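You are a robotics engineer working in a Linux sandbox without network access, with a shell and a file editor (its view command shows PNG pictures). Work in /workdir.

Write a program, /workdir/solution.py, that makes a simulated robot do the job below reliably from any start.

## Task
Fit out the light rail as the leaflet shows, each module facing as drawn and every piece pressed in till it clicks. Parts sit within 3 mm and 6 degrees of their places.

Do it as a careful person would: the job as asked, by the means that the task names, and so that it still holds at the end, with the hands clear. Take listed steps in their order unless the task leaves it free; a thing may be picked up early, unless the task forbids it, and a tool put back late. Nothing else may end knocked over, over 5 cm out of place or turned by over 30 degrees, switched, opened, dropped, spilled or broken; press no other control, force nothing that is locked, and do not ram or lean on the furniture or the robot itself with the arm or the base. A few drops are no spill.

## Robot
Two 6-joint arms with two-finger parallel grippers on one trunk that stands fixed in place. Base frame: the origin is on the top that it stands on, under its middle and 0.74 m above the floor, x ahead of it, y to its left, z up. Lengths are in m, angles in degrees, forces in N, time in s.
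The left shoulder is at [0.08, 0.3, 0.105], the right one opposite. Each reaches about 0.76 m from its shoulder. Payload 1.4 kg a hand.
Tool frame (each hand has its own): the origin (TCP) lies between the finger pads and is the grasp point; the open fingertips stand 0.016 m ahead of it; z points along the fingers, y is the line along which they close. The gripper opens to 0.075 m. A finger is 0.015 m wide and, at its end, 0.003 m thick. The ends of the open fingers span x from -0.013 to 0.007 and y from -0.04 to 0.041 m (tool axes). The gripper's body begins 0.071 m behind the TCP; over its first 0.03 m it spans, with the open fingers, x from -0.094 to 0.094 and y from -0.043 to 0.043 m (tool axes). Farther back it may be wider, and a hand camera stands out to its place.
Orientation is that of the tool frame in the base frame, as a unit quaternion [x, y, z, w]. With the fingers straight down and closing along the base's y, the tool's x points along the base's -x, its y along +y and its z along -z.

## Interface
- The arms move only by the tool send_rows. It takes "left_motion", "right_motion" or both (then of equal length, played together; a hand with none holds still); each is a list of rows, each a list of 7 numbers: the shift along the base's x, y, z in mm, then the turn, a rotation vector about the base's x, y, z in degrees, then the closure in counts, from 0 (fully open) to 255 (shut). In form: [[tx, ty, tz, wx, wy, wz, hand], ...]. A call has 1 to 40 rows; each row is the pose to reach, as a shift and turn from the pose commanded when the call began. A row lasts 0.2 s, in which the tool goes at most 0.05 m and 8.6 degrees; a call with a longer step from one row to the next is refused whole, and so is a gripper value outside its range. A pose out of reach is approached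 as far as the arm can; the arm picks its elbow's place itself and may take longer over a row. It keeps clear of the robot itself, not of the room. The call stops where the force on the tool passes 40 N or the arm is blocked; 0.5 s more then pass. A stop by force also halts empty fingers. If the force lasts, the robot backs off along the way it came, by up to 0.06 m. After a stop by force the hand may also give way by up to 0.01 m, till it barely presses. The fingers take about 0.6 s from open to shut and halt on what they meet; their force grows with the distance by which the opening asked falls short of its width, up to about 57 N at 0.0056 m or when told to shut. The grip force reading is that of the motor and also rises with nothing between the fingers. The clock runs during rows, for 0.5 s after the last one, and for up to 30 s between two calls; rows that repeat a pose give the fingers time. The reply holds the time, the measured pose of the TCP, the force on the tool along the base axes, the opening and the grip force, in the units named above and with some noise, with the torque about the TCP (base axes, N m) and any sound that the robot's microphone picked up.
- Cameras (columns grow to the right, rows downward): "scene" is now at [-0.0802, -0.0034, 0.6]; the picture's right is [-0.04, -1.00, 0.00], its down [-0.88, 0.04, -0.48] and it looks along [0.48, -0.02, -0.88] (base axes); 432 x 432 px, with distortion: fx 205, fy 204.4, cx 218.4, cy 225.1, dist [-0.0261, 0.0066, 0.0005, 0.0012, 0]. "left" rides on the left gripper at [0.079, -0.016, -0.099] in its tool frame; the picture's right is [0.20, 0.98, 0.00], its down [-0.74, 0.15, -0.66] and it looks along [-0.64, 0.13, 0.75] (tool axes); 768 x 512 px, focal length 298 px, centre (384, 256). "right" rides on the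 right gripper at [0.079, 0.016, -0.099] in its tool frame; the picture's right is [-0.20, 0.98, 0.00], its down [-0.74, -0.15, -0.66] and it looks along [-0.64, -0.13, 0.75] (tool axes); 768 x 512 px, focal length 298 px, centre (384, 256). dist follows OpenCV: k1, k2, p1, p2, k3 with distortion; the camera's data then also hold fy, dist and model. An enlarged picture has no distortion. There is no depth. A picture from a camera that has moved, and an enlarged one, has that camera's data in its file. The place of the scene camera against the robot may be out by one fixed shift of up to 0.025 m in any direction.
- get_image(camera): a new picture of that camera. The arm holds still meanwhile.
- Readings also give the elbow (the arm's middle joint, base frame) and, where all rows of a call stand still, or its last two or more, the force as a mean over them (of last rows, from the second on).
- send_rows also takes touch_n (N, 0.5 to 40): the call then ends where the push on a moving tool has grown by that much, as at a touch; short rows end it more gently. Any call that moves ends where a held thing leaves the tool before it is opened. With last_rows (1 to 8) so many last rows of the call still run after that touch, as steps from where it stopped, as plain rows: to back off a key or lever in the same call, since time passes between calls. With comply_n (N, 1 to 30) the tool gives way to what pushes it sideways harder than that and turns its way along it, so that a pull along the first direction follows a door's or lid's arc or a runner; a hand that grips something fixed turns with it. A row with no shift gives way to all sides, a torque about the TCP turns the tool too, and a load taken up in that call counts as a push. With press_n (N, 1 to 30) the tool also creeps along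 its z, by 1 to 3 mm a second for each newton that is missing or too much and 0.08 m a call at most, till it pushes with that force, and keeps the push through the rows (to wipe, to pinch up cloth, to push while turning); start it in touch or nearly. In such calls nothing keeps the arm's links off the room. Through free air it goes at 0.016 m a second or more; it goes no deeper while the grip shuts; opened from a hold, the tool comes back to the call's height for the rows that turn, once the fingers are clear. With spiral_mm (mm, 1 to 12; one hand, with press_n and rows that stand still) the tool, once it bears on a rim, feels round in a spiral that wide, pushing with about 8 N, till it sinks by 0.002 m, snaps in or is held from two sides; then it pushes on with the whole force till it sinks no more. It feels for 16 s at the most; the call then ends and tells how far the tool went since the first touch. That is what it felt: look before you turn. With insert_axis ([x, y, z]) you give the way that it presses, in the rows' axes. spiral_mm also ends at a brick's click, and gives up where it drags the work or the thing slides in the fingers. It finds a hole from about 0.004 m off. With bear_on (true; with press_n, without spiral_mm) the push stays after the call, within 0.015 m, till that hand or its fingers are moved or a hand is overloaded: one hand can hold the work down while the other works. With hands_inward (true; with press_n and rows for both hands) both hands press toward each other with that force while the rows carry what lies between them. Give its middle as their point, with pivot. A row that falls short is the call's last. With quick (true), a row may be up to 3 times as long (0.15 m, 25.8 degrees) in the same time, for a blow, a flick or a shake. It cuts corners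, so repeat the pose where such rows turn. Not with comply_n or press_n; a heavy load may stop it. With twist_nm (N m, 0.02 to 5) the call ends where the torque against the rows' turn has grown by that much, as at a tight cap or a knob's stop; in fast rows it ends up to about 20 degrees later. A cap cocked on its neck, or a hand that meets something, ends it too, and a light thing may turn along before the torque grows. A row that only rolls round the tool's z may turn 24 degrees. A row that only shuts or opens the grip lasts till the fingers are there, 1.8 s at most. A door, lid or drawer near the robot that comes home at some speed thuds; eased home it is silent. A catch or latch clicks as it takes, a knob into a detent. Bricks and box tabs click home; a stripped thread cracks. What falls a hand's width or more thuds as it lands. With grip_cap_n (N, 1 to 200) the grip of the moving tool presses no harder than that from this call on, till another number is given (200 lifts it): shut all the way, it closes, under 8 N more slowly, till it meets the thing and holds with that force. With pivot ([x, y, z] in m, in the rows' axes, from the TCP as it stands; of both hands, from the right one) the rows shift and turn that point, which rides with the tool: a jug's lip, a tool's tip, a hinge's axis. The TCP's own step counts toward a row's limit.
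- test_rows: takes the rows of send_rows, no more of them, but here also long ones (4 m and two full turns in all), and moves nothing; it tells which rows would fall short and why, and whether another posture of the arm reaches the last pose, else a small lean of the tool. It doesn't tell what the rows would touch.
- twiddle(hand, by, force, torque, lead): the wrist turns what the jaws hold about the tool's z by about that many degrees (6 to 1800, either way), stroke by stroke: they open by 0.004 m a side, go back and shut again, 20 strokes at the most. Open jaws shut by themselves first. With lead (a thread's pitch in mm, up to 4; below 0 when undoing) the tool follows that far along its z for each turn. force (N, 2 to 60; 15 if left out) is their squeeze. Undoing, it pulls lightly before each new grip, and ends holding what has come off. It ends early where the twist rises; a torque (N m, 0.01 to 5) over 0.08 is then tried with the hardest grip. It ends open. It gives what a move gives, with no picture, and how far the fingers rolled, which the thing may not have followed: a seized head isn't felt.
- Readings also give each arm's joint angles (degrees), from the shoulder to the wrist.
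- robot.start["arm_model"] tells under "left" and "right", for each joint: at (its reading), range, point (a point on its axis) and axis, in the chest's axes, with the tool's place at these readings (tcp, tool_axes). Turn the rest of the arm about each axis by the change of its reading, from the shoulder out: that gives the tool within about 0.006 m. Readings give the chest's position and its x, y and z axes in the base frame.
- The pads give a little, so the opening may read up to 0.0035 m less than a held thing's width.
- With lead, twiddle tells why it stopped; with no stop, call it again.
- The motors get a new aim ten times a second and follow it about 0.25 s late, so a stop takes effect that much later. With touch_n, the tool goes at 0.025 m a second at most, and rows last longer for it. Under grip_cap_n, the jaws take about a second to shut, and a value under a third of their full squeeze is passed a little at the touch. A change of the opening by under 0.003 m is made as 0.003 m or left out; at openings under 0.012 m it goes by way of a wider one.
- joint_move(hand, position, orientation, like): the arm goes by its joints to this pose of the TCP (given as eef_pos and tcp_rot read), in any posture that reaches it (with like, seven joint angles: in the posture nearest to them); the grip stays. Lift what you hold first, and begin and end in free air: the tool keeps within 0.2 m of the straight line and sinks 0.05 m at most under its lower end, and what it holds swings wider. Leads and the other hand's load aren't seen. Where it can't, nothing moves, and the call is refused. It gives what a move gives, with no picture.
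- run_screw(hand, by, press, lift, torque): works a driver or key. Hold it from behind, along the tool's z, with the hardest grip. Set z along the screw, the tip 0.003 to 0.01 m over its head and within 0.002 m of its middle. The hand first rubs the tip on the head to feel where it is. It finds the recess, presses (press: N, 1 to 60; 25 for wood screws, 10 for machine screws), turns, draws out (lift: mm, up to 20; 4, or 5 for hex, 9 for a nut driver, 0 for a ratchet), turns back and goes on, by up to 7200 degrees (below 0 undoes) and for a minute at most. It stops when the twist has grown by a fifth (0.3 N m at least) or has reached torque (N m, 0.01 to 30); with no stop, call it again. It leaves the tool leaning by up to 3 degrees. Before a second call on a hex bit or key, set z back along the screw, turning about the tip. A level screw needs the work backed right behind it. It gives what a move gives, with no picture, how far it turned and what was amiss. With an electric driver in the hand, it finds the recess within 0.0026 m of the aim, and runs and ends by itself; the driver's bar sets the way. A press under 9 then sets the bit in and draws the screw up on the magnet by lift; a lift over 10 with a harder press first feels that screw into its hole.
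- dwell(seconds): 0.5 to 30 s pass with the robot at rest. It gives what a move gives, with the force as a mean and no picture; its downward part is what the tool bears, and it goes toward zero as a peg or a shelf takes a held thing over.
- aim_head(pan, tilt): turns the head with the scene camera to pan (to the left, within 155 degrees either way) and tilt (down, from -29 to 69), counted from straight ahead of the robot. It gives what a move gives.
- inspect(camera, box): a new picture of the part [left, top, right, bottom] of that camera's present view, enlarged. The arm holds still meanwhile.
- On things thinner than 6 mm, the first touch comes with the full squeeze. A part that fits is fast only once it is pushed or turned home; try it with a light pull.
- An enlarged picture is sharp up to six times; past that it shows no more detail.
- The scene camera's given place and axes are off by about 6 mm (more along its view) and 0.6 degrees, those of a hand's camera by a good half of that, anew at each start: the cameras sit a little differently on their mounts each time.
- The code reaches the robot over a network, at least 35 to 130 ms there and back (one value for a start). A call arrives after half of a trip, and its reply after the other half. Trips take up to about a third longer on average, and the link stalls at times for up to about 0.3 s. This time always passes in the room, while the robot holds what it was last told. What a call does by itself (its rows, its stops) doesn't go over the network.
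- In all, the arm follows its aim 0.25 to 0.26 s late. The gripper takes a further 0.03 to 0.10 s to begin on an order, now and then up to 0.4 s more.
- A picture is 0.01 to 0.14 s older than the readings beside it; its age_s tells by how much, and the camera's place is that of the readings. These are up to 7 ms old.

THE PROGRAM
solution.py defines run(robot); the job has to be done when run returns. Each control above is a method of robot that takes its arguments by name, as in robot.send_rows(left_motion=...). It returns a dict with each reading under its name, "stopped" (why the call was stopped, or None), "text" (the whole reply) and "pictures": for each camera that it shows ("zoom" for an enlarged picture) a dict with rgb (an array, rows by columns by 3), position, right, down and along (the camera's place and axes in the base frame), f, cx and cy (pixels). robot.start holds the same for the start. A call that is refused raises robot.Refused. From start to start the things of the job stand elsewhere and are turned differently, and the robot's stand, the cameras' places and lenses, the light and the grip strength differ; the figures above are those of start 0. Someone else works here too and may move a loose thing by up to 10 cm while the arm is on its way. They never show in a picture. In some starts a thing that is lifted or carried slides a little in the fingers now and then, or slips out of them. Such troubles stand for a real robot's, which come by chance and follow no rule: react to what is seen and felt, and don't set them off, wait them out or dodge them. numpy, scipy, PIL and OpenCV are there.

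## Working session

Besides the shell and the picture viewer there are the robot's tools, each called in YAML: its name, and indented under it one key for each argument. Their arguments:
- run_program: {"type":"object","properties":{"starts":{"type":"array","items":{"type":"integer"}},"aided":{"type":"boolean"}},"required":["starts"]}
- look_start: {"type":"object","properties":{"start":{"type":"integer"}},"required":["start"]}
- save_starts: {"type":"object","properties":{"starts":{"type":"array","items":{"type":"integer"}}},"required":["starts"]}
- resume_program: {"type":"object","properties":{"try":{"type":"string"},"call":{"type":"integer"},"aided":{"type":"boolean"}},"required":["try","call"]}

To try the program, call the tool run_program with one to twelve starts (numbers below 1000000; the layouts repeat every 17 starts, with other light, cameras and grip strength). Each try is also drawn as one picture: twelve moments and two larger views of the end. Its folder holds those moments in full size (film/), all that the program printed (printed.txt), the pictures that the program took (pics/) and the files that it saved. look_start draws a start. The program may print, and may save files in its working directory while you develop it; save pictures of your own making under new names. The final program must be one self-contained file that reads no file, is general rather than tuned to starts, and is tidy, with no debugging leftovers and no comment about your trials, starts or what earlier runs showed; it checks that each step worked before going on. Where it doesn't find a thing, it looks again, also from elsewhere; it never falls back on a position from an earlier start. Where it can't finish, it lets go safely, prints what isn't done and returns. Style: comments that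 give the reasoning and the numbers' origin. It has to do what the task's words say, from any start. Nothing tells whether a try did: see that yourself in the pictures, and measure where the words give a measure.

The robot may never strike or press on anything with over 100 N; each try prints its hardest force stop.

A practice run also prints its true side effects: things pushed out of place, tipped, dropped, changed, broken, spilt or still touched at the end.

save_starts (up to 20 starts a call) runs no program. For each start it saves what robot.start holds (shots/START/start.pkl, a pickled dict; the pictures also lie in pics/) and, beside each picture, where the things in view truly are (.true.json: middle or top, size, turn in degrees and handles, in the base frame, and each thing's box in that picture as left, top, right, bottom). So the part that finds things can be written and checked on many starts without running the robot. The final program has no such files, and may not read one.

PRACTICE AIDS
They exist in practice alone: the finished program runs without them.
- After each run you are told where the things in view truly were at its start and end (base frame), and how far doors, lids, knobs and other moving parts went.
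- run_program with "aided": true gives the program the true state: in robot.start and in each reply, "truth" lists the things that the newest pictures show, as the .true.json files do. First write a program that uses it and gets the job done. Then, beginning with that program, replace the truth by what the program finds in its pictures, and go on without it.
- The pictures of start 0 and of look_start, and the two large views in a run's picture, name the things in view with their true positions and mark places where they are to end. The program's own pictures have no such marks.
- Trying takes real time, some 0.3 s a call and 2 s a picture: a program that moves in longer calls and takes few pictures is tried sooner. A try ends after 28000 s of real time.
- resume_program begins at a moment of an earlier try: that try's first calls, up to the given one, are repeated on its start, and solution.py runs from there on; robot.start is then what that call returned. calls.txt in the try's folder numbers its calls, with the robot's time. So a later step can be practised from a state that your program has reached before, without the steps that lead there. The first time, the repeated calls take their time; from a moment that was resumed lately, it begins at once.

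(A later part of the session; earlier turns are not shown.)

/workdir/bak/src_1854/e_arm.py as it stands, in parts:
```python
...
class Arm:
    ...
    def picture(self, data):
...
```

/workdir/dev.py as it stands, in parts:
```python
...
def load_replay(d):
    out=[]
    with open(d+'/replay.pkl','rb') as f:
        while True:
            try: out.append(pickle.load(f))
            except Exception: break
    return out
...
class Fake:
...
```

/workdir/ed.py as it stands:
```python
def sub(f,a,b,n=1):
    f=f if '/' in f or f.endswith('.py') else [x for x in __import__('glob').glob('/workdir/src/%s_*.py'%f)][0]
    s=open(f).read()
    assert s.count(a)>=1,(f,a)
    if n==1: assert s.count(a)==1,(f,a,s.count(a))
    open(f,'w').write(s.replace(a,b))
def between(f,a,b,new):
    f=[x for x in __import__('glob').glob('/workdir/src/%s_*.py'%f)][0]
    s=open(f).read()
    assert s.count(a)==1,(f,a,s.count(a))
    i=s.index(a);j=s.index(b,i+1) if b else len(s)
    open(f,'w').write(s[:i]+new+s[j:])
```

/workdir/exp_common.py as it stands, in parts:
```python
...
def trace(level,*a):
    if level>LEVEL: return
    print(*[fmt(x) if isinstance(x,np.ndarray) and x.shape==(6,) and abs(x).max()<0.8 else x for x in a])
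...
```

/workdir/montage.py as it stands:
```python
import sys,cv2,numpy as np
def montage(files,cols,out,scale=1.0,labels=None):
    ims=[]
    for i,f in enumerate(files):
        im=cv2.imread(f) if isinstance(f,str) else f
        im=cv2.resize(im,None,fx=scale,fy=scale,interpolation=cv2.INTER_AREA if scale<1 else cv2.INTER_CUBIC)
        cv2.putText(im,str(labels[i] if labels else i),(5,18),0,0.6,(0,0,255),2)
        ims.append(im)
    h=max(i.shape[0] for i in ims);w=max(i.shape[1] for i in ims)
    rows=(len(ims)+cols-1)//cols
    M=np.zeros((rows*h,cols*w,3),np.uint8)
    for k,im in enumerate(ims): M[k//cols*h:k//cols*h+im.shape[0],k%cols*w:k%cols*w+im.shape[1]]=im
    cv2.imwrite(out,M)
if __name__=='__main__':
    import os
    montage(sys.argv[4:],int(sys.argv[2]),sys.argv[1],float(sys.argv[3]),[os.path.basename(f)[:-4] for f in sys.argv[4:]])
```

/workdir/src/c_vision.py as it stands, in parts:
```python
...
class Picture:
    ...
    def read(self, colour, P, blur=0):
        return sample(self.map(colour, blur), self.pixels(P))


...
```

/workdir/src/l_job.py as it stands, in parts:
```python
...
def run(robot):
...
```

```bash
cd /workdir && cat dev.py | head -60; cat exp.py | head -90; ls -la runs/047_start139/.link runs/047_start145/.link
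```

```text
# offline helpers
import glob,pickle,sys,time,json,os
from montage import montage
for _f in sorted(glob.glob(os.environ.get('SRC','/workdir/src')+'/[a-z]_*.py')): exec(compile(open(_f).read(),_f,'exec'))
np.set_printoptions(precision=4,suppress=True,linewidth=170)
def bgr(p): return np.ascontiguousarray(p.rgb[...,::-1].clip(0,255).astype(np.uint8))
def draw(im,p,thing,T,blockers=[],col=(0,255,0),r=1):
    e=visible_edges(thing,T,p,blockers)
    for u in p.pixels(apply(T,e['at'])): cv2.circle(im,tuple(u.round().astype(int).tolist()),r,col,-1)
    return im
exec(open('/workdir/exp_common.py').read())
def _fmt(x): return '[%s | %s]'%(' '.join('%.2f'%v for v in x[:3]*1000),' '.join('%.2f'%v for v in np.degrees(x[3:])))

def load_replay(d):
    out=[]
    with open(d+'/replay.pkl','rb') as f:
        while True:
            try: out.append(pickle.load(f))
            except Exception: break
    return out
def decoded(r):
    r=dict(r)
    if isinstance(r.get('pictures'),dict): r['pictures']={k:{**v,'rgb':cv2.imdecode(v['rgb'],1)} for k,v in r['pictures'].items()}
    return r
class Diverged(BaseException): pass
class Fake:
    fake=1
    class Refused(Exception): pass
    def __init__(s,d,stop=None): s.log=load_replay(d);s.start=decoded(s.log[0][2]);s.k=0;s.stop=stop
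    def __getattr__(s,name):
        def f(**a):
            s.k+=1
            if s.k>=len(s.log) or s.log[s.k][0]!=name or s.k==s.stop: raise Diverged('call %d %s'%(s.k,name))
            if 'refused' in s.log[s.k][2]: raise s.Refused(s.log[s.k][2]['refused'])
            return decoded(s.log[s.k][2])
        return f

import re
def truth(k):
    """start truth of layout k (dict name -> list of things)"""
    return pickle.load(open('/workdir/truths.pkl','rb'))[k%17]

def survey_data(k,hands=True):
    """replays the recorded survey of layout k: world, head tiles, hand pictures"""
    d=glob.glob(f'/workdir/runs/0[12][90]_start{k+17}')[0]
    w=World(Fake(d));H=[]
    for a in w.arms: a.send(a.steps([[a.q[0],-8,68,85,0,0],[50*SIDE[a.side],-8,68,85,0,0]]))
    P=[w.masked(p) for p in w.head.sweep()]
    def views():
        for a in w.arms:
            s=SIDE[a.side]
            for sw,ro in ((90,90),(45,90),(0,90),(-45,90),(-45,0),(0,0),(45,0),(45,-90),(0,-90),(50,0)):
                a.send(a.steps([[sw*s,-8,68,85,0,ro*s]]))
                if sw!=50: yield a,w.masked(a.look(),a)
    return w,P,views()

def true_world(k,seed=0):
    """a world filled from the truth of layout k"""
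    w,P,V=survey_data(k);R,L,bench,_=pickle.load(open('/workdir/lay.pkl','rb'))[k]
    tr=truth(k);tl=[t for t in tr if 'leaf' in t['name']]
import sys,types,os
def tilt(T): return round(np.degrees(np.arccos(-T[2,2].clip(-1,1)))*-np.sign(T[2,0]))
def checkpoint(w,tag):
    m=sys.modules.setdefault('sol',types.ModuleType('sol'))
    for k,v in list(globals().items()):
        if isinstance(v,type) and v.__module__ in (World.__module__,'sol'): v.__module__='sol';setattr(m,k,v)
    if w is None: return
    r=w.link.robot;w.link.robot=None
    if type(r.robot).__name__!='Fake': pickle.dump(w,open('ck_%d.pkl'%r.n,'wb'))
    w.link.robot=r;print('== %s call %d clock %.0f real %.0f'%(tag,r.n,w.link.readings['clock'],time.time()-T0))
def overlay(w,picture,k=1):
    im=cv2.resize(np.ascontiguousarray(picture.rgb[...,::-1].clip(0,255).astype(np.uint8)),None,fx=k,fy=k,interpolation=cv2.INTER_CUBIC)
    for t in (*w.parts,w.rail,w.leaflet):
        if t.spot:
            e=visible_edges(t,t.spot.T,picture,w.boxes(t,*w.rail.fitted() if t is w.rail else ()))
            if len(e['at']):
                for u in picture.pixels(apply(t.spot.T,e['at'])): cv2.circle(im,tuple(((u+.5)*k-.5).round().astype(int).tolist()),1,(0,255,0) if t is w.rail else (255,0,255),-1)
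    return im
_sight=World.sight
def _s(self,picture,thing,**o):
    r=_sight(self,picture,thing,**o)
    if not r and thing is not self.leaflet:
        print('  unseen',thing.name,CALLS[0])
        if type(self.link.robot.robot).__name__!='Fake': cv2.imwrite('fail_%d_%s.jpg'%(CALLS[0],thing.name.split()[0]),overlay(self,picture,2))
    return r
World.sight=_s
def run(robot):
    global T0,OUT
    OUT=sys.stdout
    if type(robot).__name__!='Fake': sys.stdout=open('log.txt','w',buffering=1)
    T0=time.time();checkpoint(None,'')
    cfg=open('/workdir/resume.txt').read().split() if os.path.exists('/workdir/resume.txt') else []
    if cfg:
        w=pickle.load(open(cfg[0],'rb'));w.link.robot=Recorder(robot);w.link.robot.n=int(cfg[0].split('_')[-1][:-4])
    else:
        w=World(Recorder(robot))
        Job(w).persist(w.survey,lambda:w.surveyed,3);checkpoint(w,'survey')
    go_on(w)
def go_on(w):
    job=Job(w)
    for part in w.parts:
        if part.in_rail is None:
            ok=job.fit(part);checkpoint(w,part.name+' '+str(ok))
            if not ok: break
    job.finish()
    summary(w)
def summary(w):
    import collections
    sys.stdout=OUT
    print('DONE' if all(p.in_rail is not None for p in w.parts) else 'NOT DONE',dict(collections.Counter(SETBACKS)),'real',round(time.time()-T0))
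SETBACKS=[]
_i=Setback.__init__
def _init(s,m): _i(s,m);SETBACKS.append(m[:45]);print('  @call',CALLS[0])
Setback.__init__=_init
runs/047_start139/.link:
total 404
drwxr-xr-x 2 agent agent 4096 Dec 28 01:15 .
drwxr-xr-x 4 agent agent 4096 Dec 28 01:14 ..
-rw-r--r-- 1 agent agent 4445 Jan  1  1970 answer0
-rw-r--r-- 1 agent agent 2927 Jan  1  1970 answer1
-rw-r--r-- 1 agent agent 1484 Jan  1  1970 answer10
-rw-r--r-- 1 agent agent 3067 Jan  1  1970 answer11
-rw-r--r-- 1 agent agent 2925 Jan  1  1970 answer12
-rw-r--r-- 1 agent agent 2793 Jan  1  1970 answer13
-rw-r--r-- 1 agent agent 1334 Jan  1  1970 answer14
-rw-r--r-- 1 agent agent 2791 Jan  1  1970 answer15
-rw-r--r-- 1 agent agent 1334 Jan  1  1970 answer16
-rw-r--r-- 1 agent agent 2791 Jan  1  1970 answer17
-rw-r--r-- 1 agent agent 1334 Jan  1  1970 answer18
-rw-r--r-- 1 agent agent 2793 Jan  1  1970 answer19
-rw-r--r-- 1 agent agent 1484 Jan  1  1970 answer2
-rw-r--r-- 1 agent agent 1334 Jan  1  1970 answer20
-rw-r--r-- 1 agent agent 2791 Jan  1  1970 answer21
-rw-r--r-- 1 agent agent 1334 Jan  1  1970 answer22
-rw-r--r-- 1 agent agent 2799 Jan  1  1970 answer23
-rw-r--r-- 1 agent agent 1334 Jan  1  1970 answer24
-rw-r--r-- 1 agent agent 2799 Jan  1  1970 answer25
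-rw-r--r-- 1 agent agent 1334 Jan  1  1970 answer26
-rw-r--r-- 1 agent agent 2791 Jan  1  1970 answer27
-rw-r--r-- 1 agent agent 1334 Jan  1  1970 answer28
-rw-r--r-- 1 agent agent 2791 Jan  1  1970 answer29
-rw-r--r-- 1 agent agent 2937 Jan  1  1970 answer3
-rw-r--r-- 1 agent agent 1334 Jan  1  1970 answer30
-rw-r--r-- 1 agent agent 2793 Jan  1  1970 answer31
-rw-r--r-- 1 agent agent 1334 Jan  1  1970 answer32
-rw-r--r-- 1 agent agent 2795 Jan  1  1970 answer33
-rw-r--r-- 1 agent agent 1334 Jan  1  1970 answer34
-rw-r--r-- 1 agent agent 2795 Jan  1  1970 answer35
-rw-r--r-- 1 agent agent 1334 Jan  1  1970 answer36
-rw-r--r-- 1 agent agent 2799 Jan  1  1970 answer37
-rw-r--r-- 1 agent agent 1334 Jan  1  1970 answer38
-rw-r--r-- 1 agent agent 2793 Jan  1  1970 answer39
-rw-r--r-- 1 agent agent 1484 Jan  1  1970 answer4
-rw-r--r-- 1 agent agent 1334 Jan  1  1970 answer40
-rw-r--r-- 1 agent agent 2923 Jan  1  1970 answer41
-rw-r--r-- 1 agent agent 1254 Jan  1  1970 answer42
-rw-r--r-- 1 agent agent 1254 Jan  1  1970 answer43
-rw-r--r-- 1 agent agent 2929 Jan  1  1970 answer44
-rw-r--r-- 1 agent agent 2919 Jan  1  1970 answer45
-rw-r--r-- 1 agent agent  959 Jan  1  1970 answer46
-rw-r--r-- 1 agent agent 2626 Jan  1  1970 answer47
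-rw-r--r-- 1 agent agent 2632 Jan  1  1970 answer48
-rw-r--r-- 1 agent agent 2925 Jan  1  1970 answer5
-rw-r--r-- 1 agent agent 1484 Jan  1  1970 answer6
-rw-r--r-- 1 agent agent 2933 Jan  1  1970 answer7
-rw-r--r-- 1 agent agent 1484 Jan  1  1970 answer8
-rw-r--r-- 1 agent agent 2929 Jan  1  1970 answer9
-rw-r--r-- 1 agent agent   73 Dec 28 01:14 call1
-rw-r--r-- 1 agent agent   91 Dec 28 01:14 call10
-rw-r--r-- 1 agent agent 2308 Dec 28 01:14 call11
-rw-r--r-- 1 agent agent 2360 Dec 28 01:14 call12
-rw-r--r-- 1 agent agent   73 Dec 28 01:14 call13
-rw-r--r-- 1 agent agent   91 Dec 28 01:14 call14
-rw-r--r-- 1 agent agent   73 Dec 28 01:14 call15
-rw-r--r-- 1 agent agent   91 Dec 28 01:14 call16
-rw-r--r-- 1 agent agent   71 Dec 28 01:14 call17
-rw-r--r-- 1 agent agent   91 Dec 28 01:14 call18
-rw-r--r-- 1 agent agent   72 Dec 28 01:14 call19
-rw-r--r-- 1 agent agent   91 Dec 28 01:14 call2
-rw-r--r-- 1 agent agent   91 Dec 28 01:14 call20
-rw-r--r-- 1 agent agent   72 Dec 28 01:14 call21
-rw-r--r-- 1 agent agent   91 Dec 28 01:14 call22
-rw-r--r-- 1 agent agent   99 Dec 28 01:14 call23
-rw-r--r-- 1 agent agent   92 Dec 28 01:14 call24
-rw-r--r-- 1 agent agent   98 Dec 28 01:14 call25
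-rw-r--r-- 1 agent agent   92 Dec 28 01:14 call26
-rw-r--r-- 1 agent agent   97 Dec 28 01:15 call27
-rw-r--r-- 1 agent agent   92 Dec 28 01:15 call28
-rw-r--r-- 1 agent agent  100 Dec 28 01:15 call29
-rw-r--r-- 1 agent agent   73 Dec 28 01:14 call3
-rw-r--r-- 1 agent agent   92 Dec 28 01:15 call30
-rw-r--r-- 1 agent agent  100 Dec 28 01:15 call31
-rw-r--r-- 1 agent agent   92 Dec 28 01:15 call32
-rw-r--r-- 1 agent agent   98 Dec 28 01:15 call33
-rw-r--r-- 1 agent agent   92 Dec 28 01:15 call34
-rw-r--r-- 1 agent agent   98 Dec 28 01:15 call35
-rw-r--r-- 1 agent agent   92 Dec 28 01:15 call36
-rw-r--r-- 1 agent agent  100 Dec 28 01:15 call37
-rw-r--r-- 1 agent agent   92 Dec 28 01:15 call38
-rw-r--r-- 1 agent agent   97 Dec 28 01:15 call39
-rw-r--r-- 1 agent agent   91 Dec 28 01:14 call4
-rw-r--r-- 1 agent agent   92 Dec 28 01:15 call40
-rw-r--r-- 1 agent agent 1815 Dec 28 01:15 call41
-rw-r--r-- 1 agent agent   64 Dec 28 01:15 call42
-rw-r--r-- 1 agent agent   64 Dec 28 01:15 call43
-rw-r--r-- 1 agent agent 2795 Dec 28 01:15 call44
-rw-r--r-- 1 agent agent 1550 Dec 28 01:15 call45
-rw-r--r-- 1 agent agent   64 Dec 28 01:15 call46
-rw-r--r-- 1 agent agent 2827 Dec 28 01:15 call47
-rw-r--r-- 1 agent agent  441 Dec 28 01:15 call48
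-rw-r--r-- 1 agent agent   71 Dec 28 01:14 call5
-rw-r--r-- 1 agent agent   91 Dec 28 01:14 call6
-rw-r--r-- 1 agent agent   72 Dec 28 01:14 call7
-rw-r--r-- 1 agent agent   91 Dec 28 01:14 call8
-rw-r--r-- 1 agent agent   72 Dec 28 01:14 call9
-rw-r--r-- 1 agent agent    6 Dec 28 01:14 pid
-rw-r--r-- 1 agent agent    0 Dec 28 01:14 up

runs/047_start145/.link:
total 412
drwxr-xr-x 2 agent agent 4096 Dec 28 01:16 .
drwxr-xr-x 4 agent agent 4096 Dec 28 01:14 ..
-rw-r--r-- 1 agent agent 4443 Jan  1  1970 answer0
-rw-r--r-- 1 agent agent 2939 Jan  1  1970 answer1
-rw-r--r-- 1 agent agent 1484 Jan  1  1970 answer10
-rw-r--r-- 1 agent agent 3075 Jan  1  1970 answer11
-rw-r--r-- 1 agent agent 2932 Jan  1  1970 answer12
-rw-r--r-- 1 agent agent 2802 Jan  1  1970 answer13
-rw-r--r-- 1 agent agent 1335 Jan  1  1970 answer14
-rw-r--r-- 1 agent agent 2802 Jan  1  1970 answer15
-rw-r--r-- 1 agent agent 1335 Jan  1  1970 answer16
-rw-r--r-- 1 agent agent 2800 Jan  1  1970 answer17
-rw-r--r-- 1 agent agent 1335 Jan  1  1970 answer18
-rw-r--r-- 1 agent agent 2802 Jan  1  1970 answer19
-rw-r--r-- 1 agent agent 1484 Jan  1  1970 answer2
-rw-r--r-- 1 agent agent 1335 Jan  1  1970 answer20
-rw-r--r-- 1 agent agent 2796 Jan  1  1970 answer21
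-rw-r--r-- 1 agent agent 1335 Jan  1  1970 answer22
-rw-r--r-- 1 agent agent 2800 Jan  1  1970 answer23
-rw-r--r-- 1 agent agent 1335 Jan  1  1970 answer24
-rw-r--r-- 1 agent agent 2798 Jan  1  1970 answer25
-rw-r--r-- 1 agent agent 1335 Jan  1  1970 answer26
-rw-r--r-- 1 agent agent 2800 Jan  1  1970 answer27
-rw-r--r-- 1 agent agent 1335 Jan  1  1970 answer28
-rw-r--r-- 1 agent agent 2792 Jan  1  1970 answer29
-rw-r--r-- 1 agent agent 2935 Jan  1  1970 answer3
-rw-r--r-- 1 agent agent 1335 Jan  1  1970 answer30
-rw-r--r-- 1 agent agent 2798 Jan  1  1970 answer31
-rw-r--r-- 1 agent agent 1335 Jan  1  1970 answer32
-rw-r--r-- 1 agent agent 2800 Jan  1  1970 answer33
-rw-r--r-- 1 agent agent 1335 Jan  1  1970 answer34
-rw-r--r-- 1 agent agent 2802 Jan  1  1970 answer35
-rw-r--r-- 1 agent agent 1335 Jan  1  1970 answer36
-rw-r--r-- 1 agent agent 2802 Jan  1  1970 answer37
-rw-r--r-- 1 agent agent 1335 Jan  1  1970 answer38
-rw-r--r-- 1 agent agent 2806 Jan  1  1970 answer39
-rw-r--r-- 1 agent agent 1484 Jan  1  1970 answer4
-rw-r--r-- 1 agent agent 1335 Jan  1  1970 answer40
-rw-r--r-- 1 agent agent 2804 Jan  1  1970 answer41
-rw-r--r-- 1 agent agent 1335 Jan  1  1970 answer42
-rw-r--r-- 1 agent agent 2796 Jan  1  1970 answer43
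-rw-r--r-- 1 agent agent 1335 Jan  1  1970 answer44
-rw-r--r-- 1 agent agent 2796 Jan  1  1970 answer45
-rw-r--r-- 1 agent agent 1335 Jan  1  1970 answer46
-rw-r--r-- 1 agent agent 3073 Jan  1  1970 answer47
-rw-r--r-- 1 agent agent 1404 Jan  1  1970 answer48
-rw-r--r-- 1 agent agent 1404 Jan  1  1970 answer49
-rw-r--r-- 1 agent agent 2937 Jan  1  1970 answer5
-rw-r--r-- 1 agent agent 1484 Jan  1  1970 answer6
-rw-r--r-- 1 agent agent 2933 Jan  1  1970 answer7
-rw-r--r-- 1 agent agent 1484 Jan  1  1970 answer8
-rw-r--r-- 1 agent agent 2931 Jan  1  1970 answer9
-rw-r--r-- 1 agent agent   73 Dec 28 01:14 call1
-rw-r--r-- 1 agent agent   92 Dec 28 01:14 call10
-rw-r--r-- 1 agent agent 2331 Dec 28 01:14 call11
-rw-r--r-- 1 agent agent 2365 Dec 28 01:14 call12
-rw-r--r-- 1 agent agent   73 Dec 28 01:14 call13
-rw-r--r-- 1 agent agent   92 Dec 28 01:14 call14
-rw-r--r-- 1 agent agent   73 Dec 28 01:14 call15
-rw-r--r-- 1 agent agent   92 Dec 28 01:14 call16
-rw-r--r-- 1 agent agent   71 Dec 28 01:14 call17
-rw-r--r-- 1 agent agent   92 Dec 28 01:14 call18
-rw-r--r-- 1 agent agent   72 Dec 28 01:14 call19
-rw-r--r-- 1 agent agent   92 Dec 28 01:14 call2
-rw-r--r-- 1 agent agent   92 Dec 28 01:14 call20
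-rw-r--r-- 1 agent agent   72 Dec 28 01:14 call21
-rw-r--r-- 1 agent agent   92 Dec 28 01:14 call22
-rw-r--r-- 1 agent agent   99 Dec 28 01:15 call23
-rw-r--r-- 1 agent agent   92 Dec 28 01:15 call24
-rw-r--r-- 1 agent agent   99 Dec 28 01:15 call25
-rw-r--r-- 1 agent agent   92 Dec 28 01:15 call26
-rw-r--r-- 1 agent agent   99 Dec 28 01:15 call27
-rw-r--r-- 1 agent agent   92 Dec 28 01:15 call28
-rw-r--r-- 1 agent agent  100 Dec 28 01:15 call29
-rw-r--r-- 1 agent agent   73 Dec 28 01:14 call3
-rw-r--r-- 1 agent agent   92 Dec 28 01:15 call30
-rw-r--r-- 1 agent agent   96 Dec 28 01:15 call31
-rw-r--r-- 1 agent agent   92 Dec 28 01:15 call32
-rw-r--r-- 1 agent agent  100 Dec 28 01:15 call33
-rw-r--r-- 1 agent agent   92 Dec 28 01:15 call34
-rw-r--r-- 1 agent agent   99 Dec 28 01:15 call35
-rw-r--r-- 1 agent agent   92 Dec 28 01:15 call36
-rw-r--r-- 1 agent agent  100 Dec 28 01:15 call37
-rw-r--r-- 1 agent agent   92 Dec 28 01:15 call38
-rw-r--r-- 1 agent agent   86 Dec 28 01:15 call39
-rw-r--r-- 1 agent agent   92 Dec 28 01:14 call4
-rw-r--r-- 1 agent agent   92 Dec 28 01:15 call40
-rw-r--r-- 1 agent agent   98 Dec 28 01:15 call41
-rw-r--r-- 1 agent agent   92 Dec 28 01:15 call42
-rw-r--r-- 1 agent agent   98 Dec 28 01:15 call43
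-rw-r--r-- 1 agent agent   92 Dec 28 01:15 call44
-rw-r--r-- 1 agent agent   98 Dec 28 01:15 call45
-rw-r--r-- 1 agent agent   92 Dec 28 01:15 call46
-rw-r--r-- 1 agent agent 1811 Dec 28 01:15 call47
-rw-r--r-- 1 agent agent   64 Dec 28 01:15 call48
-rw-r--r-- 1 agent agent   64 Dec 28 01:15 call49
-rw-r--r-- 1 agent agent   71 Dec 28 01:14 call5
-rw-r--r-- 1 agent agent   92 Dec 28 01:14 call6
-rw-r--r-- 1 agent agent   72 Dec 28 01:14 call7
-rw-r--r-- 1 agent agent   92 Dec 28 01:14 call8
-rw-r--r-- 1 agent agent   72 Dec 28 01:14 call9
-rw-r--r-- 1 agent agent    6 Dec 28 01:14 pid
-rw-r--r-- 1 agent agent    0 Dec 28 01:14 up
```

```bash
cd /workdir && export OMP_NUM_THREADS=1 && cat > /tmp/mem.py <<'E'
exec(open('/workdir/dev.py').read())
import resource
for d in sys.argv[1:]:
    log=load_replay(d);print(d,len(log))
    for name,args,r in log[-3:]:
        print('  ',name,{k:(len(v),np.round(v[-1],1).tolist()) if 'motion' in k else v for k,v in args.items()},r.get('stopped'))
    class F(Fake):
        def __getattr__(s,name):
            g=Fake.__getattr__(s,name)
            def f(**a):
                if s.k+1>=len(s.log): print('   next:',name,{k:(len(v),np.round(v[-1],1).tolist()) if 'motion' in k else v for k,v in a.items()})
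                return g(**a)
            return f
    LEVEL=0
    try: run(F(d))
    except Diverged as e: print('  ',e)
    print('   peak MB',resource.getrusage(resource.RUSAGE_SELF).ru_maxrss//1024)
E
python /tmp/mem.py runs/047_start139 runs/047_start145 2>&1 | cut -c1-220
```

```text
runs/047_start139 49
   get_image {'camera': 'left'} None
   send_rows {'left_motion': (22, [-116.4, 162.7, -24.2, -53.9, -22.1, 110.3, 0.0])} None
   send_rows {'left_motion': (3, [-7.9, 8.8, -0.1, -2.6, -3.0, 8.2, 0.0])} None
   next: send_rows {'right_motion': (21, [-65.9, 500.7, 14.8, 40.4, 3.5, 60.6, 0.0])}
   call 49 send_rows
   peak MB 370
runs/047_start145 50
   send_rows {'left_motion': (14, [132.1, -319.4, 35.8, -59.8, -21.6, 25.9, 0.0])} None
   get_image {'camera': 'left'} None
   get_image {'camera': 'left'} None
   next: send_rows {'left_motion': (22, [-33.3, 143.0, -34.7, 84.2, -4.6, -92.3, 0.0])}
   call 50 send_rows
   peak MB 395
```

```bash
cd /workdir && cat src/g_find.py src/h_room.py; cat exp_common.py
```

```text
# ------------------------------------------------------------------ finding things anywhere

CELL = 0.005
GRID = np.stack(np.broadcast_arrays(np.arange(-0.35, 0.95, CELL)[:, None],
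                                    np.arange(-0.95, 0.95, CELL), 0.0), -1)
REACH = np.min([norm(GRID - foot[:3, 3]) for foot in FEET.values()], 0)     # from the nearer arm's foot


def from_above(pictures, colour, height):
    """A colour's map, laid on a level plane; not a number where no picture shows that plane."""
    maps = np.array([picture.read(colour, GRID + height * Z) for picture in pictures])
    seen = np.isfinite(maps).sum(0)
    return (np.nansum(maps, 0) / np.where(seen, seen, np.nan)).astype(np.float32)


def on_grid(grid_map, P):
    return sample(grid_map, (P[..., 1::-1] - GRID[0, 0, 1::-1]) / CELL)


def smoothed(grid_map, size):
    return cv2.blur(np.nan_to_num(grid_map), (round(size / CELL),) * 2)


def bench_map(pictures):
    """1 on the bench top, which is convex. The thin blue legs of other benches are left out."""
    blue = (smoothed(from_above(pictures, "bench", 0), 0.06) > 0.85).astype(np.uint8)
    _, labels, stats, _ = cv2.connectedComponentsWithStats(cv2.dilate(blue, np.ones((33, 33))))
    top = cv2.dilate(blue * (labels == 1 + np.argmax(stats[1:, cv2.CC_STAT_AREA])), np.ones((9, 9)))
    return cv2.fillConvexPoly(np.zeros(blue.shape, np.float32), cv2.convexHull(cv2.findNonZero(top)), 1)


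def paper_rays(pictures):
    """For each picture: its eye, some rays, and their worth, which is 1 for paper and -1 for bench
    or floor. The floor is a yellower white than the paper, and there is more of it."""
    draw, views, tints = np.random.default_rng(0), [], []
    for picture in pictures:
        uv = draw.uniform(1, len(picture.rgb) - 2, (2500, 2))
        rays = np.c_[(uv - picture.centre) / picture.f, np.ones(len(uv))] @ picture.T[:3, :3].T
        (r, g, b), bench = sample(picture.rgb, uv).T, sample(picture.map("bench"), uv)
        tint, bright = b / (r + 5), (np.minimum(r, g) > 80) & (g > 0.8 * r)
        views.append((picture.eye, rays, bench, tint, bright))
        tints.append(tint[bright & (bench < 0.1)])
    floor = np.nanmedian(np.concatenate(tints))
    for eye, rays, bench, tint, bright in views:
        worth = np.nan_to_num(bright * (1 - bench) * (2 * ramp(tint / floor, 1.08, 1.2) - 1) - bench)
        telling = abs(worth) > 0.3
        yield eye[None].astype(np.float32), rays[telling].astype(np.float32), worth[telling]


def guess_leaflet(pictures):
    """The pose at which the board and its foot cover the most paper and the least bench and floor."""
    views = list(paper_rays(pictures))
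    sheets = (Leaflet.board @ pose(turn(0, 90)), norm(Leaflet.up) / 2), (np.eye(4), -BOARD_FOOT[1])

    def score(poses, step=1):
        total = 0
        for eye, rays, worth in views:
            hit = False
            for sheet, half in sheets:
                T = inv(poses @ sheet).astype(np.float32)
                start, way = apply(T, eye), T[:, :3, :3] @ rays[::step].T
                far = -start[..., 2] / (way[:, 2] + 1e-9)
                hit = hit | ((far > 0) & (abs(start[..., 0] + far * way[:, 0]) < BOARD_HALF)
                             & (abs(start[..., 1] + far * way[:, 1]) < half))
            total += step * (hit @ worth[::step])
        return total

    spots = GRID[::9, ::9].reshape(-1, 3)
    spots = spots[on_grid(smoothed(from_above(pictures, "bench", 0), 0.5), spots) > 0.05]
    seeds = [flat(spots[:, 0], spots[:, 1], yaw) for yaw in range(0, 360, 15)]
    seeds = np.array([poses[np.argmax(score(poses, 6))] for poses in seeds])
    cover, basin = variance([25, 25, 6], [0.01, 0.01, 7]), variance(60, 25)
    found = np.array([evolve(lambda poses, _: score(poses, 2) / 4, T, cover, basin)
                      for T in seeds[np.argsort(-score(seeds, 6))[:8]]])
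    scores = score(found)
    trace(2, "leaflet", [(round(s), round(heading(T[:3, 0]))) for s, T in zip(scores, found)])
    return found[np.argmax(scores)] if scores.max() > 40 else None


def guess_rail(pictures, rail, bench_top, blockers):
    """First a strip of copper and white with bench on both sides, then the pattern along it."""
    copper, white, bench = (from_above(pictures, c, FLOOR) for c in ("copper", "white", "bench"))
    copper, white = smoothed(copper, 0.02), smoothed(white, 0.02)
    strip = np.sqrt(np.minimum(copper, 0.25) * white) * ramp(smoothed(bench, 0.12), 0.1, 0.3)
    strip *= smoothed(bench_top, 0.07) > 0.99        # in warm light, the floor beside the bench has both colours
    seeds = GRID.reshape(-1, 3)[np.argsort(-strip.ravel())[:240:4]]
    poses = flat(seeds[:, :1], seeds[:, 1:2], np.arange(0, 180, 2)).reshape(-1, 1, 4, 4)
    poses = (poses @ pose(t=np.outer(np.arange(-0.18, 0.19, 0.03), X))).reshape(-1, 4, 4)
    middle = apply(poses, line(-0.19 * X, 0.19 * X, 16))
    score = np.nansum(on_grid(strip, middle) - 0.3 * on_grid(bench, middle), 1)
    T = poses[np.argmax(score)]
    views = [(picture, visible_edges(rail, T, picture, blockers)) for picture in pictures]
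    views = [view for view in views if likeness(*view, T[None])[1][0] > 20]

    def match(poses, progress):
        blur = round(1.2 * (1 - progress))
        return sum(likeness(*view, poses, blur)[0] for view in views)

    # The camera's unknown height shows as a shift of the rail along the line of sight.
    ray = T[:3, 3] - pictures[0].eye
    found = [evolve(match, T @ shift(x) @ pose(t=T[:3, :3].T @ ray / ray[2] * z),
                    variance([15, 4, 2], [0.2, 0.2, 1.2]), variance(3, 1))
             for x in (-0.04, 0, 0.04) for z in (-0.02, 0, 0.02)] if views else []
    if not found:
        return None
    found = np.array(found)
    trace(2, "rail", score.max(), match(found, 1))
    return found[np.argmax(match(found, 1))]


def patches(pictures, part, known, bench_top):
    """Middles of patches of the part's colour and size that have bench all around them, the
    likeliest first, each with the picture that shows it. Known things count neither way."""
    ring = (abs(norm(np.mgrid[-13:14, -13:14].T) * CELL - 0.056) < 0.008).astype(np.float32)
    found, kept = [], []
    for picture in pictures:
        uv, covered = picture.pixels(GRID + 0.015 * Z), picture.covered(known)
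        colour, bench = (sample(np.where(covered, np.nan, picture.map(c)), uv) for c in (part.colour, "bench"))
        around, seen = (cv2.filter2D(np.nan_to_num(m), -1, ring / ring.sum()) for m in (bench, 1 + 0 * bench))
        score = smoothed(colour, 0.025 if part.is_cap else 0.045) * ramp(around / (seen + 0.08), 0.45, 0.85)
        peaks = (score == cv2.dilate(score, np.ones((7, 7)))) & (score > 0.1) & (REACH < 0.8) & (bench_top > 0)
        found += [(value, point + 0.015 * Z, picture) for value, point in zip(score[peaks], GRID[peaks])]
    found.sort(key=lambda entry: -entry[0])
    for value, point, picture in found:
        if value > found[0][0] / 2 and all(norm(point - other) > 0.03 for other, _ in kept):
            kept.append((point, picture))
    return kept[:4]


def match_lying(picture, part, middle, blockers):
    """The best pose of a part that lies in the usual way near there, and how well it matches (0 to 1)."""
    offsets = pose(t=np.mgrid[-3:4, -3:4, :1].reshape(3, -1).T * 0.004)
    blur = round(0.0015 * picture.f / norm(middle - picture.eye))
    cover = variance(abs(part.usual_face.T @ [3, 3, 1]), abs(part.usual_face.T @ [0.3, 0.3, 8]))
    tried, results = [], []
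    for yaw in range(0, 180 if part.is_cap else 360, 15):
        T = part.resting(part.usual_face, *middle[:2], yaw)
        total, count = likeness(picture, visible_edges(part, T, picture, blockers), offsets @ T, blur)
        tried.append(((total / (count + 15)).max(), (offsets @ T)[np.argmax(total / (count + 15))]))
    for _ in range(5):
        _, T = max(tried, key=lambda entry: entry[0])
        tried = [entry for entry in tried if norm(gap(entry[1], T)[3:]) > np.radians(35)] or tried
        fit = Fit([picture], part, search(picture, part, T, cover, blockers), cover, blockers)
        total, count = likeness(picture, visible_edges(part, fit.T, picture, blockers), fit.T[None])
        results.append((fit.share * total[0] / (count[0] + 15), part.laid_flat(fit.T)))
    trace(2, "match", part.name, [(round(float(v), 2), round(heading(T[:3, 1]))) for v, T in results])
    return max(results, key=lambda result: result[0])


def fallen_poses(pictures, part, middle, known):
    """Different poses, at any tilt and up to 3 cm from there, in which the part's box covers the
    most of its colour and the least of others. Forty of them climb side by side."""
    draw, views = np.random.default_rng(0), []
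    for picture in pictures:
        P = middle + np.mgrid[-15:16, -15:16].reshape(2, -1).T * 0.004 @ picture.T[:3, :2].T
        worth = picture.read(part.colour, P, round(0.001 * picture.f / norm(middle - picture.eye))) - 0.35
        if part.colour in NEUTRAL:          # known things have these colours, too
            worth = np.where(sample(picture.covered(known), picture.pixels(P), 0), np.minimum(worth, 0.2), worth)
        views.append((picture.eye[None], (P - picture.eye).T, np.nan_to_num(worth)))

    def score(poses, step=1):
        T, total = inv(poses), 3000 * np.minimum(poses[:, 2, 3] - part.lowest(poses[:, :3, :3]) + 0.001, 0)
        for eye, rays, worth in views:
            slowness = 1 / (T[:, :3, :3] @ rays[:, ::step] + 1e-9)
            halfway, reach = -np.swapaxes(apply(T, eye), 1, 2) * slowness, part.half[:, None] * abs(slowness)
            total += step * (((halfway - reach).max(1) < (halfway + reach).min(1)) @ worth[::step])
        return total

    poses = pose(Rotation.from_quat(draw.normal(size=(3000, 4))).as_matrix(),
                 middle * [1, 1, 0] + draw.uniform([-0.03, -0.03, 0.01], [0.03, 0.03, 0.055], (3000, 3)))
    poses = poses[np.argsort(-score(poses, 3))[:40]]
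    for width in 0.85 ** np.arange(14):
        steps = draw.normal(size=(40, 16, 6)) * width * spread(4, 14) * (np.arange(16) > 0)[:, None]
        tries = poses[:, None] @ nudge(steps.reshape(-1, 6)).reshape(40, 16, 4, 4)
        poses = np.array([some[np.argmax(score(some))] for some in tries])
    kept = []
    for T in poses[np.argsort(-score(poses))]:
        if all(norm(gap(T @ np.array(FLIPS), other)[:, 3:]).min() > np.radians(20) for other in kept):
            kept.append(T)
    return kept[:5]


def match_fallen(pictures, part, middle, known):
    """Of those poses and their flips, the one with which the most edges agree: a fit for each picture."""
    cover = variance(2, 4)
    return max(([Fit([picture], part, search(picture, part, T @ flip, cover, known, on_bench=False), cover, known)
                 for picture in pictures]
                for T in fallen_poses(pictures, part, middle, known) for flip in FLIPS[:1 if part.is_cap else 4]),
               key=lambda fits: sum(fit.count - fit.misses for fit in fits))
# ------------------------------------------------------------------ keeping clear

def box_distance(P, T, half):
    beyond = abs(apply(inv(T), P)) - half
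    return norm(np.maximum(beyond, 0)) + np.minimum(beyond.max(-1), 0)


def ball_distance(some, others):
    P, Q = some[..., :3], np.swapaxes(others[..., :3], -1, -2)
    squares = (P ** 2).sum(-1)[..., None] - 2 * P @ Q + (Q ** 2).sum(-2)[..., None, :]
    return (np.sqrt(abs(squares)) - others[..., None, :, 3]).min(-1, initial=1)


def padded_hand(side, opening):
    """With a margin: 1.5 mm for the fingers, 4 mm for the bulk, whose place is less well known."""
    fingers, bulk = hand_balls(side, opening)
    return np.vstack([bulk + [0, 0, 0, 0.004], fingers + [0, 0, 0, 0.0015]])


class Room:
    """All that one arm has to keep clear of while the other is parked, but for some things."""

    def __init__(self, world, arm, *but):
        self.arm, self.foot, self.bench = arm, arm.foot, world.bench
        self.feet = [each.foot for each in world.arms]
        self.boxes = world.boxes(*but) + [(T, FOOT_PLATE) for T in self.feet]
        other = world.other(arm)
        self.balls = np.vstack([TRUNK_BALLS + [0, 0, 0, 0.005],
                                other.balls(other.parked, FULL_OPENING) + [0, 0, 0, 0.015]])

    def clearance(self, q, opening, load=None, bench=True):
        """Metres to spare in each posture of a stack. A load is given as balls in the tool's frame."""
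        frames, hand = arm_frames(self.foot, q), padded_hand(self.arm.side, opening)
        hand = placed(frames[-1], hand if load is None else np.vstack([hand, load]))
        links = [placed(T, some + [0, 0, 0, 0.002]) for T, some in zip(frames, LINK_BALLS)]
        body = np.concatenate([hand, *links], 1)
        points = body[..., :3].reshape(-1, 3)
        near = points[:, 2] + (0 if bench else 1)
        for T, half in self.boxes:
            k = norm(points - T[:3, 3]) < norm(half) + 0.09
            near[k] = np.minimum(near[k], box_distance(points[k], T, half))
        others = self.balls[(abs(self.balls[:, :3] - np.clip(self.balls[:, :3], points.min(0), points.max(0)))
                             < 0.12).all(1)]
        near = np.minimum(near.reshape(body.shape[:2]), ball_distance(body, others))
        foot = np.broadcast_to(placed(self.foot, FOOT_BALLS), (len(q), 3, 4))
        own = np.min([ball_distance(hand, np.concatenate([links[0][:, ::2], foot], 1)),
                      *(box_distance(hand[..., :3], T, FOOT_GUARD) for T in self.feet)], 0) - hand[..., 3]
        return np.minimum((near - body[..., 3]).min(1), own.min(1))

    def blinded(self, T):
        """For each tool pose of a stack, whether something is between the camera and the fingers."""
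        P = apply(T, line(self.arm.mount[:3, 3], (0, 0, 0), 10))
        return np.any([box_distance(P, *box).min(1) < 0 for box in self.boxes], 0)

    def route(self, start, goal, opening, load=None):
        """Corners of a way in joint space, or None. Either end may first draw up toward the parked
        posture. The way should be short and keep 30 mm clear, since a moving arm cuts corners;
        a load should stay over the bench."""
        def drawn_up(q):
            return q + np.outer([0, 0.15, 0.3, 0.6, 1], [0, 1, 1, 1, 1, 0] * (PARKED - q))

        def leg(a, b):
            q = np.linspace(a, b, 2 + int(abs(b - a).max() / 2.5))
            spare = self.clearance(q, opening, load)
            risk = 10 * ramp(spare, 0.03, 0) ** 2
            if load is not None:
                risk += 10 * (1 - np.nan_to_num(on_grid(self.bench, forward(self.foot, q)[:, :3, 3])))
            return abs(b - a).max() * (1 + risk.mean()) if spare.min() > least else np.inf

        least = min(0.004, self.clearance(np.array([start, goal]), opening, load).min() - 0.002)
        firsts, lasts = drawn_up(start), drawn_up(goal)
        draw = np.random.default_rng(0)
        for _ in range(6):
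            firsts = [(cost, q) for q in firsts if (cost := leg(start, q)) < np.inf][:8]
            lasts = [(cost, q) for q in lasts if (cost := leg(q, goal)) < np.inf][:8]
            ways = [(a + b + leg(p, q), [p, q, goal]) for a, p in firsts for b, q in lasts]
            cost, corners = min(ways, key=lambda way: way[0], default=(np.inf, None))
            if cost < np.inf:
                return corners
            # Round the trunk or the leaflet, other corners are needed.
            firsts, lasts = (np.clip(drawn_up(q)[1] + [25, 15, 15, 20, 15, 25] * draw.normal(size=(30, 6)),
                                     LOWEST + 5, HIGHEST - 5) for q in (start, goal))
        return None
import pickle, time, atexit
np.set_printoptions(precision=2,suppress=True,linewidth=200)
def fmt(x): return '[%s | %s]'%(' '.join('%.2f'%v for v in x[:3]*1000),' '.join('%.2f'%v for v in np.degrees(x[3:])))
LEVEL=1;CALLS=[0]
def trace(level,*a):
    if level>LEVEL: return
    print(*[fmt(x) if isinstance(x,np.ndarray) and x.shape==(6,) and abs(x).max()<0.8 else x for x in a])
class Recorder:
    """dev only: records all replies for offline replay"""
    def __init__(s,robot):
        s.robot=robot;s.start=robot.start;s.Refused=robot.Refused;s.n=0
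        s.f=None if type(robot).__name__=='Fake' else open('replay.pkl','wb');s.put('start',{},robot.start)
    def put(s,name,args,reply):
        if not s.f: return
        r=dict(reply)
        if isinstance(r.get('pictures'),dict):
            r['pictures']={k:{**v,'rgb':cv2.imencode('.png',v['rgb'],[cv2.IMWRITE_PNG_COMPRESSION,1])[1]} for k,v in r['pictures'].items()}
        pickle.dump((name,args,r),s.f);s.f.flush()
    def __getattr__(s,name):
        def f(**a):
            try: r=getattr(s.robot,name)(**a)
            except s.Refused as e:
                s.put(name,a,{'refused':str(e)});raise
            s.n+=1;CALLS[0]=s.n;s.put(name,a,r);return r
        return f
```

```bash
cd /workdir && export OMP_NUM_THREADS=1 && python - <<'E'
from ed import *
sub('g','''    trace(2, "match", part.name,''','''    picture.maps.clear()          # or the blurred maps of all the close looks would fill 120 MB
    trace(2, "match", part.name,''')
E
sed -i 's/^LEVEL=0/LEVEL=0;tilt=lambda T:0/' /tmp/mem2.py; (python /tmp/mem2.py runs/047_start146 600 2>&1 | cut -c1-220) & (python /tmp/mem2.py runs/047_start149 600 > /tmp/m149.txt 2>&1); wait; cut -c1-220 /tmp/m149.txt
```

```text
imports 87
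replay 182
0 aim_head rss 184 peak 193 pictures 0 set() maps 0 MB 0
20 aim_head rss 210 peak 210 pictures 9 {(432, 432, 3)} maps 0 MB 32
22 aim_head rss 302 peak 318 pictures 10 {(432, 432, 3)} maps 95 MB 103
28 aim_head rss 339 peak 338 pictures 13 {(432, 432, 3)} maps 125 MB 135
30 aim_head rss 379 peak 379 pictures 14 {(432, 432, 3)} maps 175 MB 174
36 aim_head rss 398 peak 398 pictures 17 {(432, 432, 3)} maps 185 MB 192
60 inspect rss 411 peak 411 pictures 12 {(512, 768, 3), (432, 432, 3)} maps 149 MB 159
82 send_rows rss 444 peak 444 pictures 0 set() maps 0 MB 0
120 send_rows rss 444 peak 444 pictures 1 {(512, 768, 3)} maps 18 MB 34
142 send_rows rss 398 peak 471 pictures 0 set() maps 0 MB 0
Setback: the green module isn't where it was
180 get_image rss 398 peak 471 pictures 0 set() maps 0 MB 0
240 send_rows rss 399 peak 471 pictures 1 {(512, 768, 3)} maps 22 MB 40
300 send_rows rss 399 peak 475 pictures 1 {(512, 768, 3)} maps 29 MB 51
360 send_rows rss 399 peak 475 pictures 1 {(512, 768, 3)} maps 12 MB 25
393 send_rows rss 428 peak 560 pictures 0 set() maps 0 MB 0
420 send_rows rss 452 peak 560 pictures 0 set() maps 0 MB 0
480 send_rows rss 430 peak 570 pictures 1 {(512, 768, 3)} maps 8 MB 19
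All eight parts have snapped into the rail.
   peak MB 570
imports 87
replay 193
0 aim_head rss 196 peak 204 pictures 0 set() maps 0 MB 0
20 aim_head rss 222 peak 222 pictures 9 {(432, 432, 3)} maps 0 MB 32
22 aim_head rss 309 peak 329 pictures 10 {(432, 432, 3)} maps 88 MB 98
30 aim_head rss 387 peak 387 pictures 14 {(432, 432, 3)} maps 173 MB 172
36 aim_head rss 403 peak 403 pictures 17 {(432, 432, 3)} maps 173 MB 183
40 send_rows rss 433 peak 433 pictures 10 {(432, 432, 3)} maps 138 MB 133
60 get_image rss 433 peak 433 pictures 10 {(432, 432, 3)} maps 138 MB 133
Setback: the feed module isn't where it was
120 get_image rss 385 peak 433 pictures 1 {(512, 768, 3)} maps 12 MB 25
180 send_rows rss 387 peak 433 pictures 1 {(512, 768, 3)} maps 4 MB 13
240 get_image rss 387 peak 433 pictures 1 {(512, 768, 3)} maps 28 MB 49
300 send_rows rss 375 peak 433 pictures 1 {(512, 768, 3)} maps 33 MB 57
360 send_rows rss 396 peak 433 pictures 1 {(512, 768, 3)} maps 8 MB 19
420 send_rows rss 397 peak 433 pictures 1 {(512, 768, 3)} maps 37 MB 63
Setback: the left arm stopped: stopped in row 30 (left hand): the held thing left the tool; the commanded pose is now the measured one
480 send_rows rss 352 peak 433 pictures 1 {(512, 768, 3)} maps 40 MB 67
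All eight parts have snapped into the rail.
   peak MB 433
```

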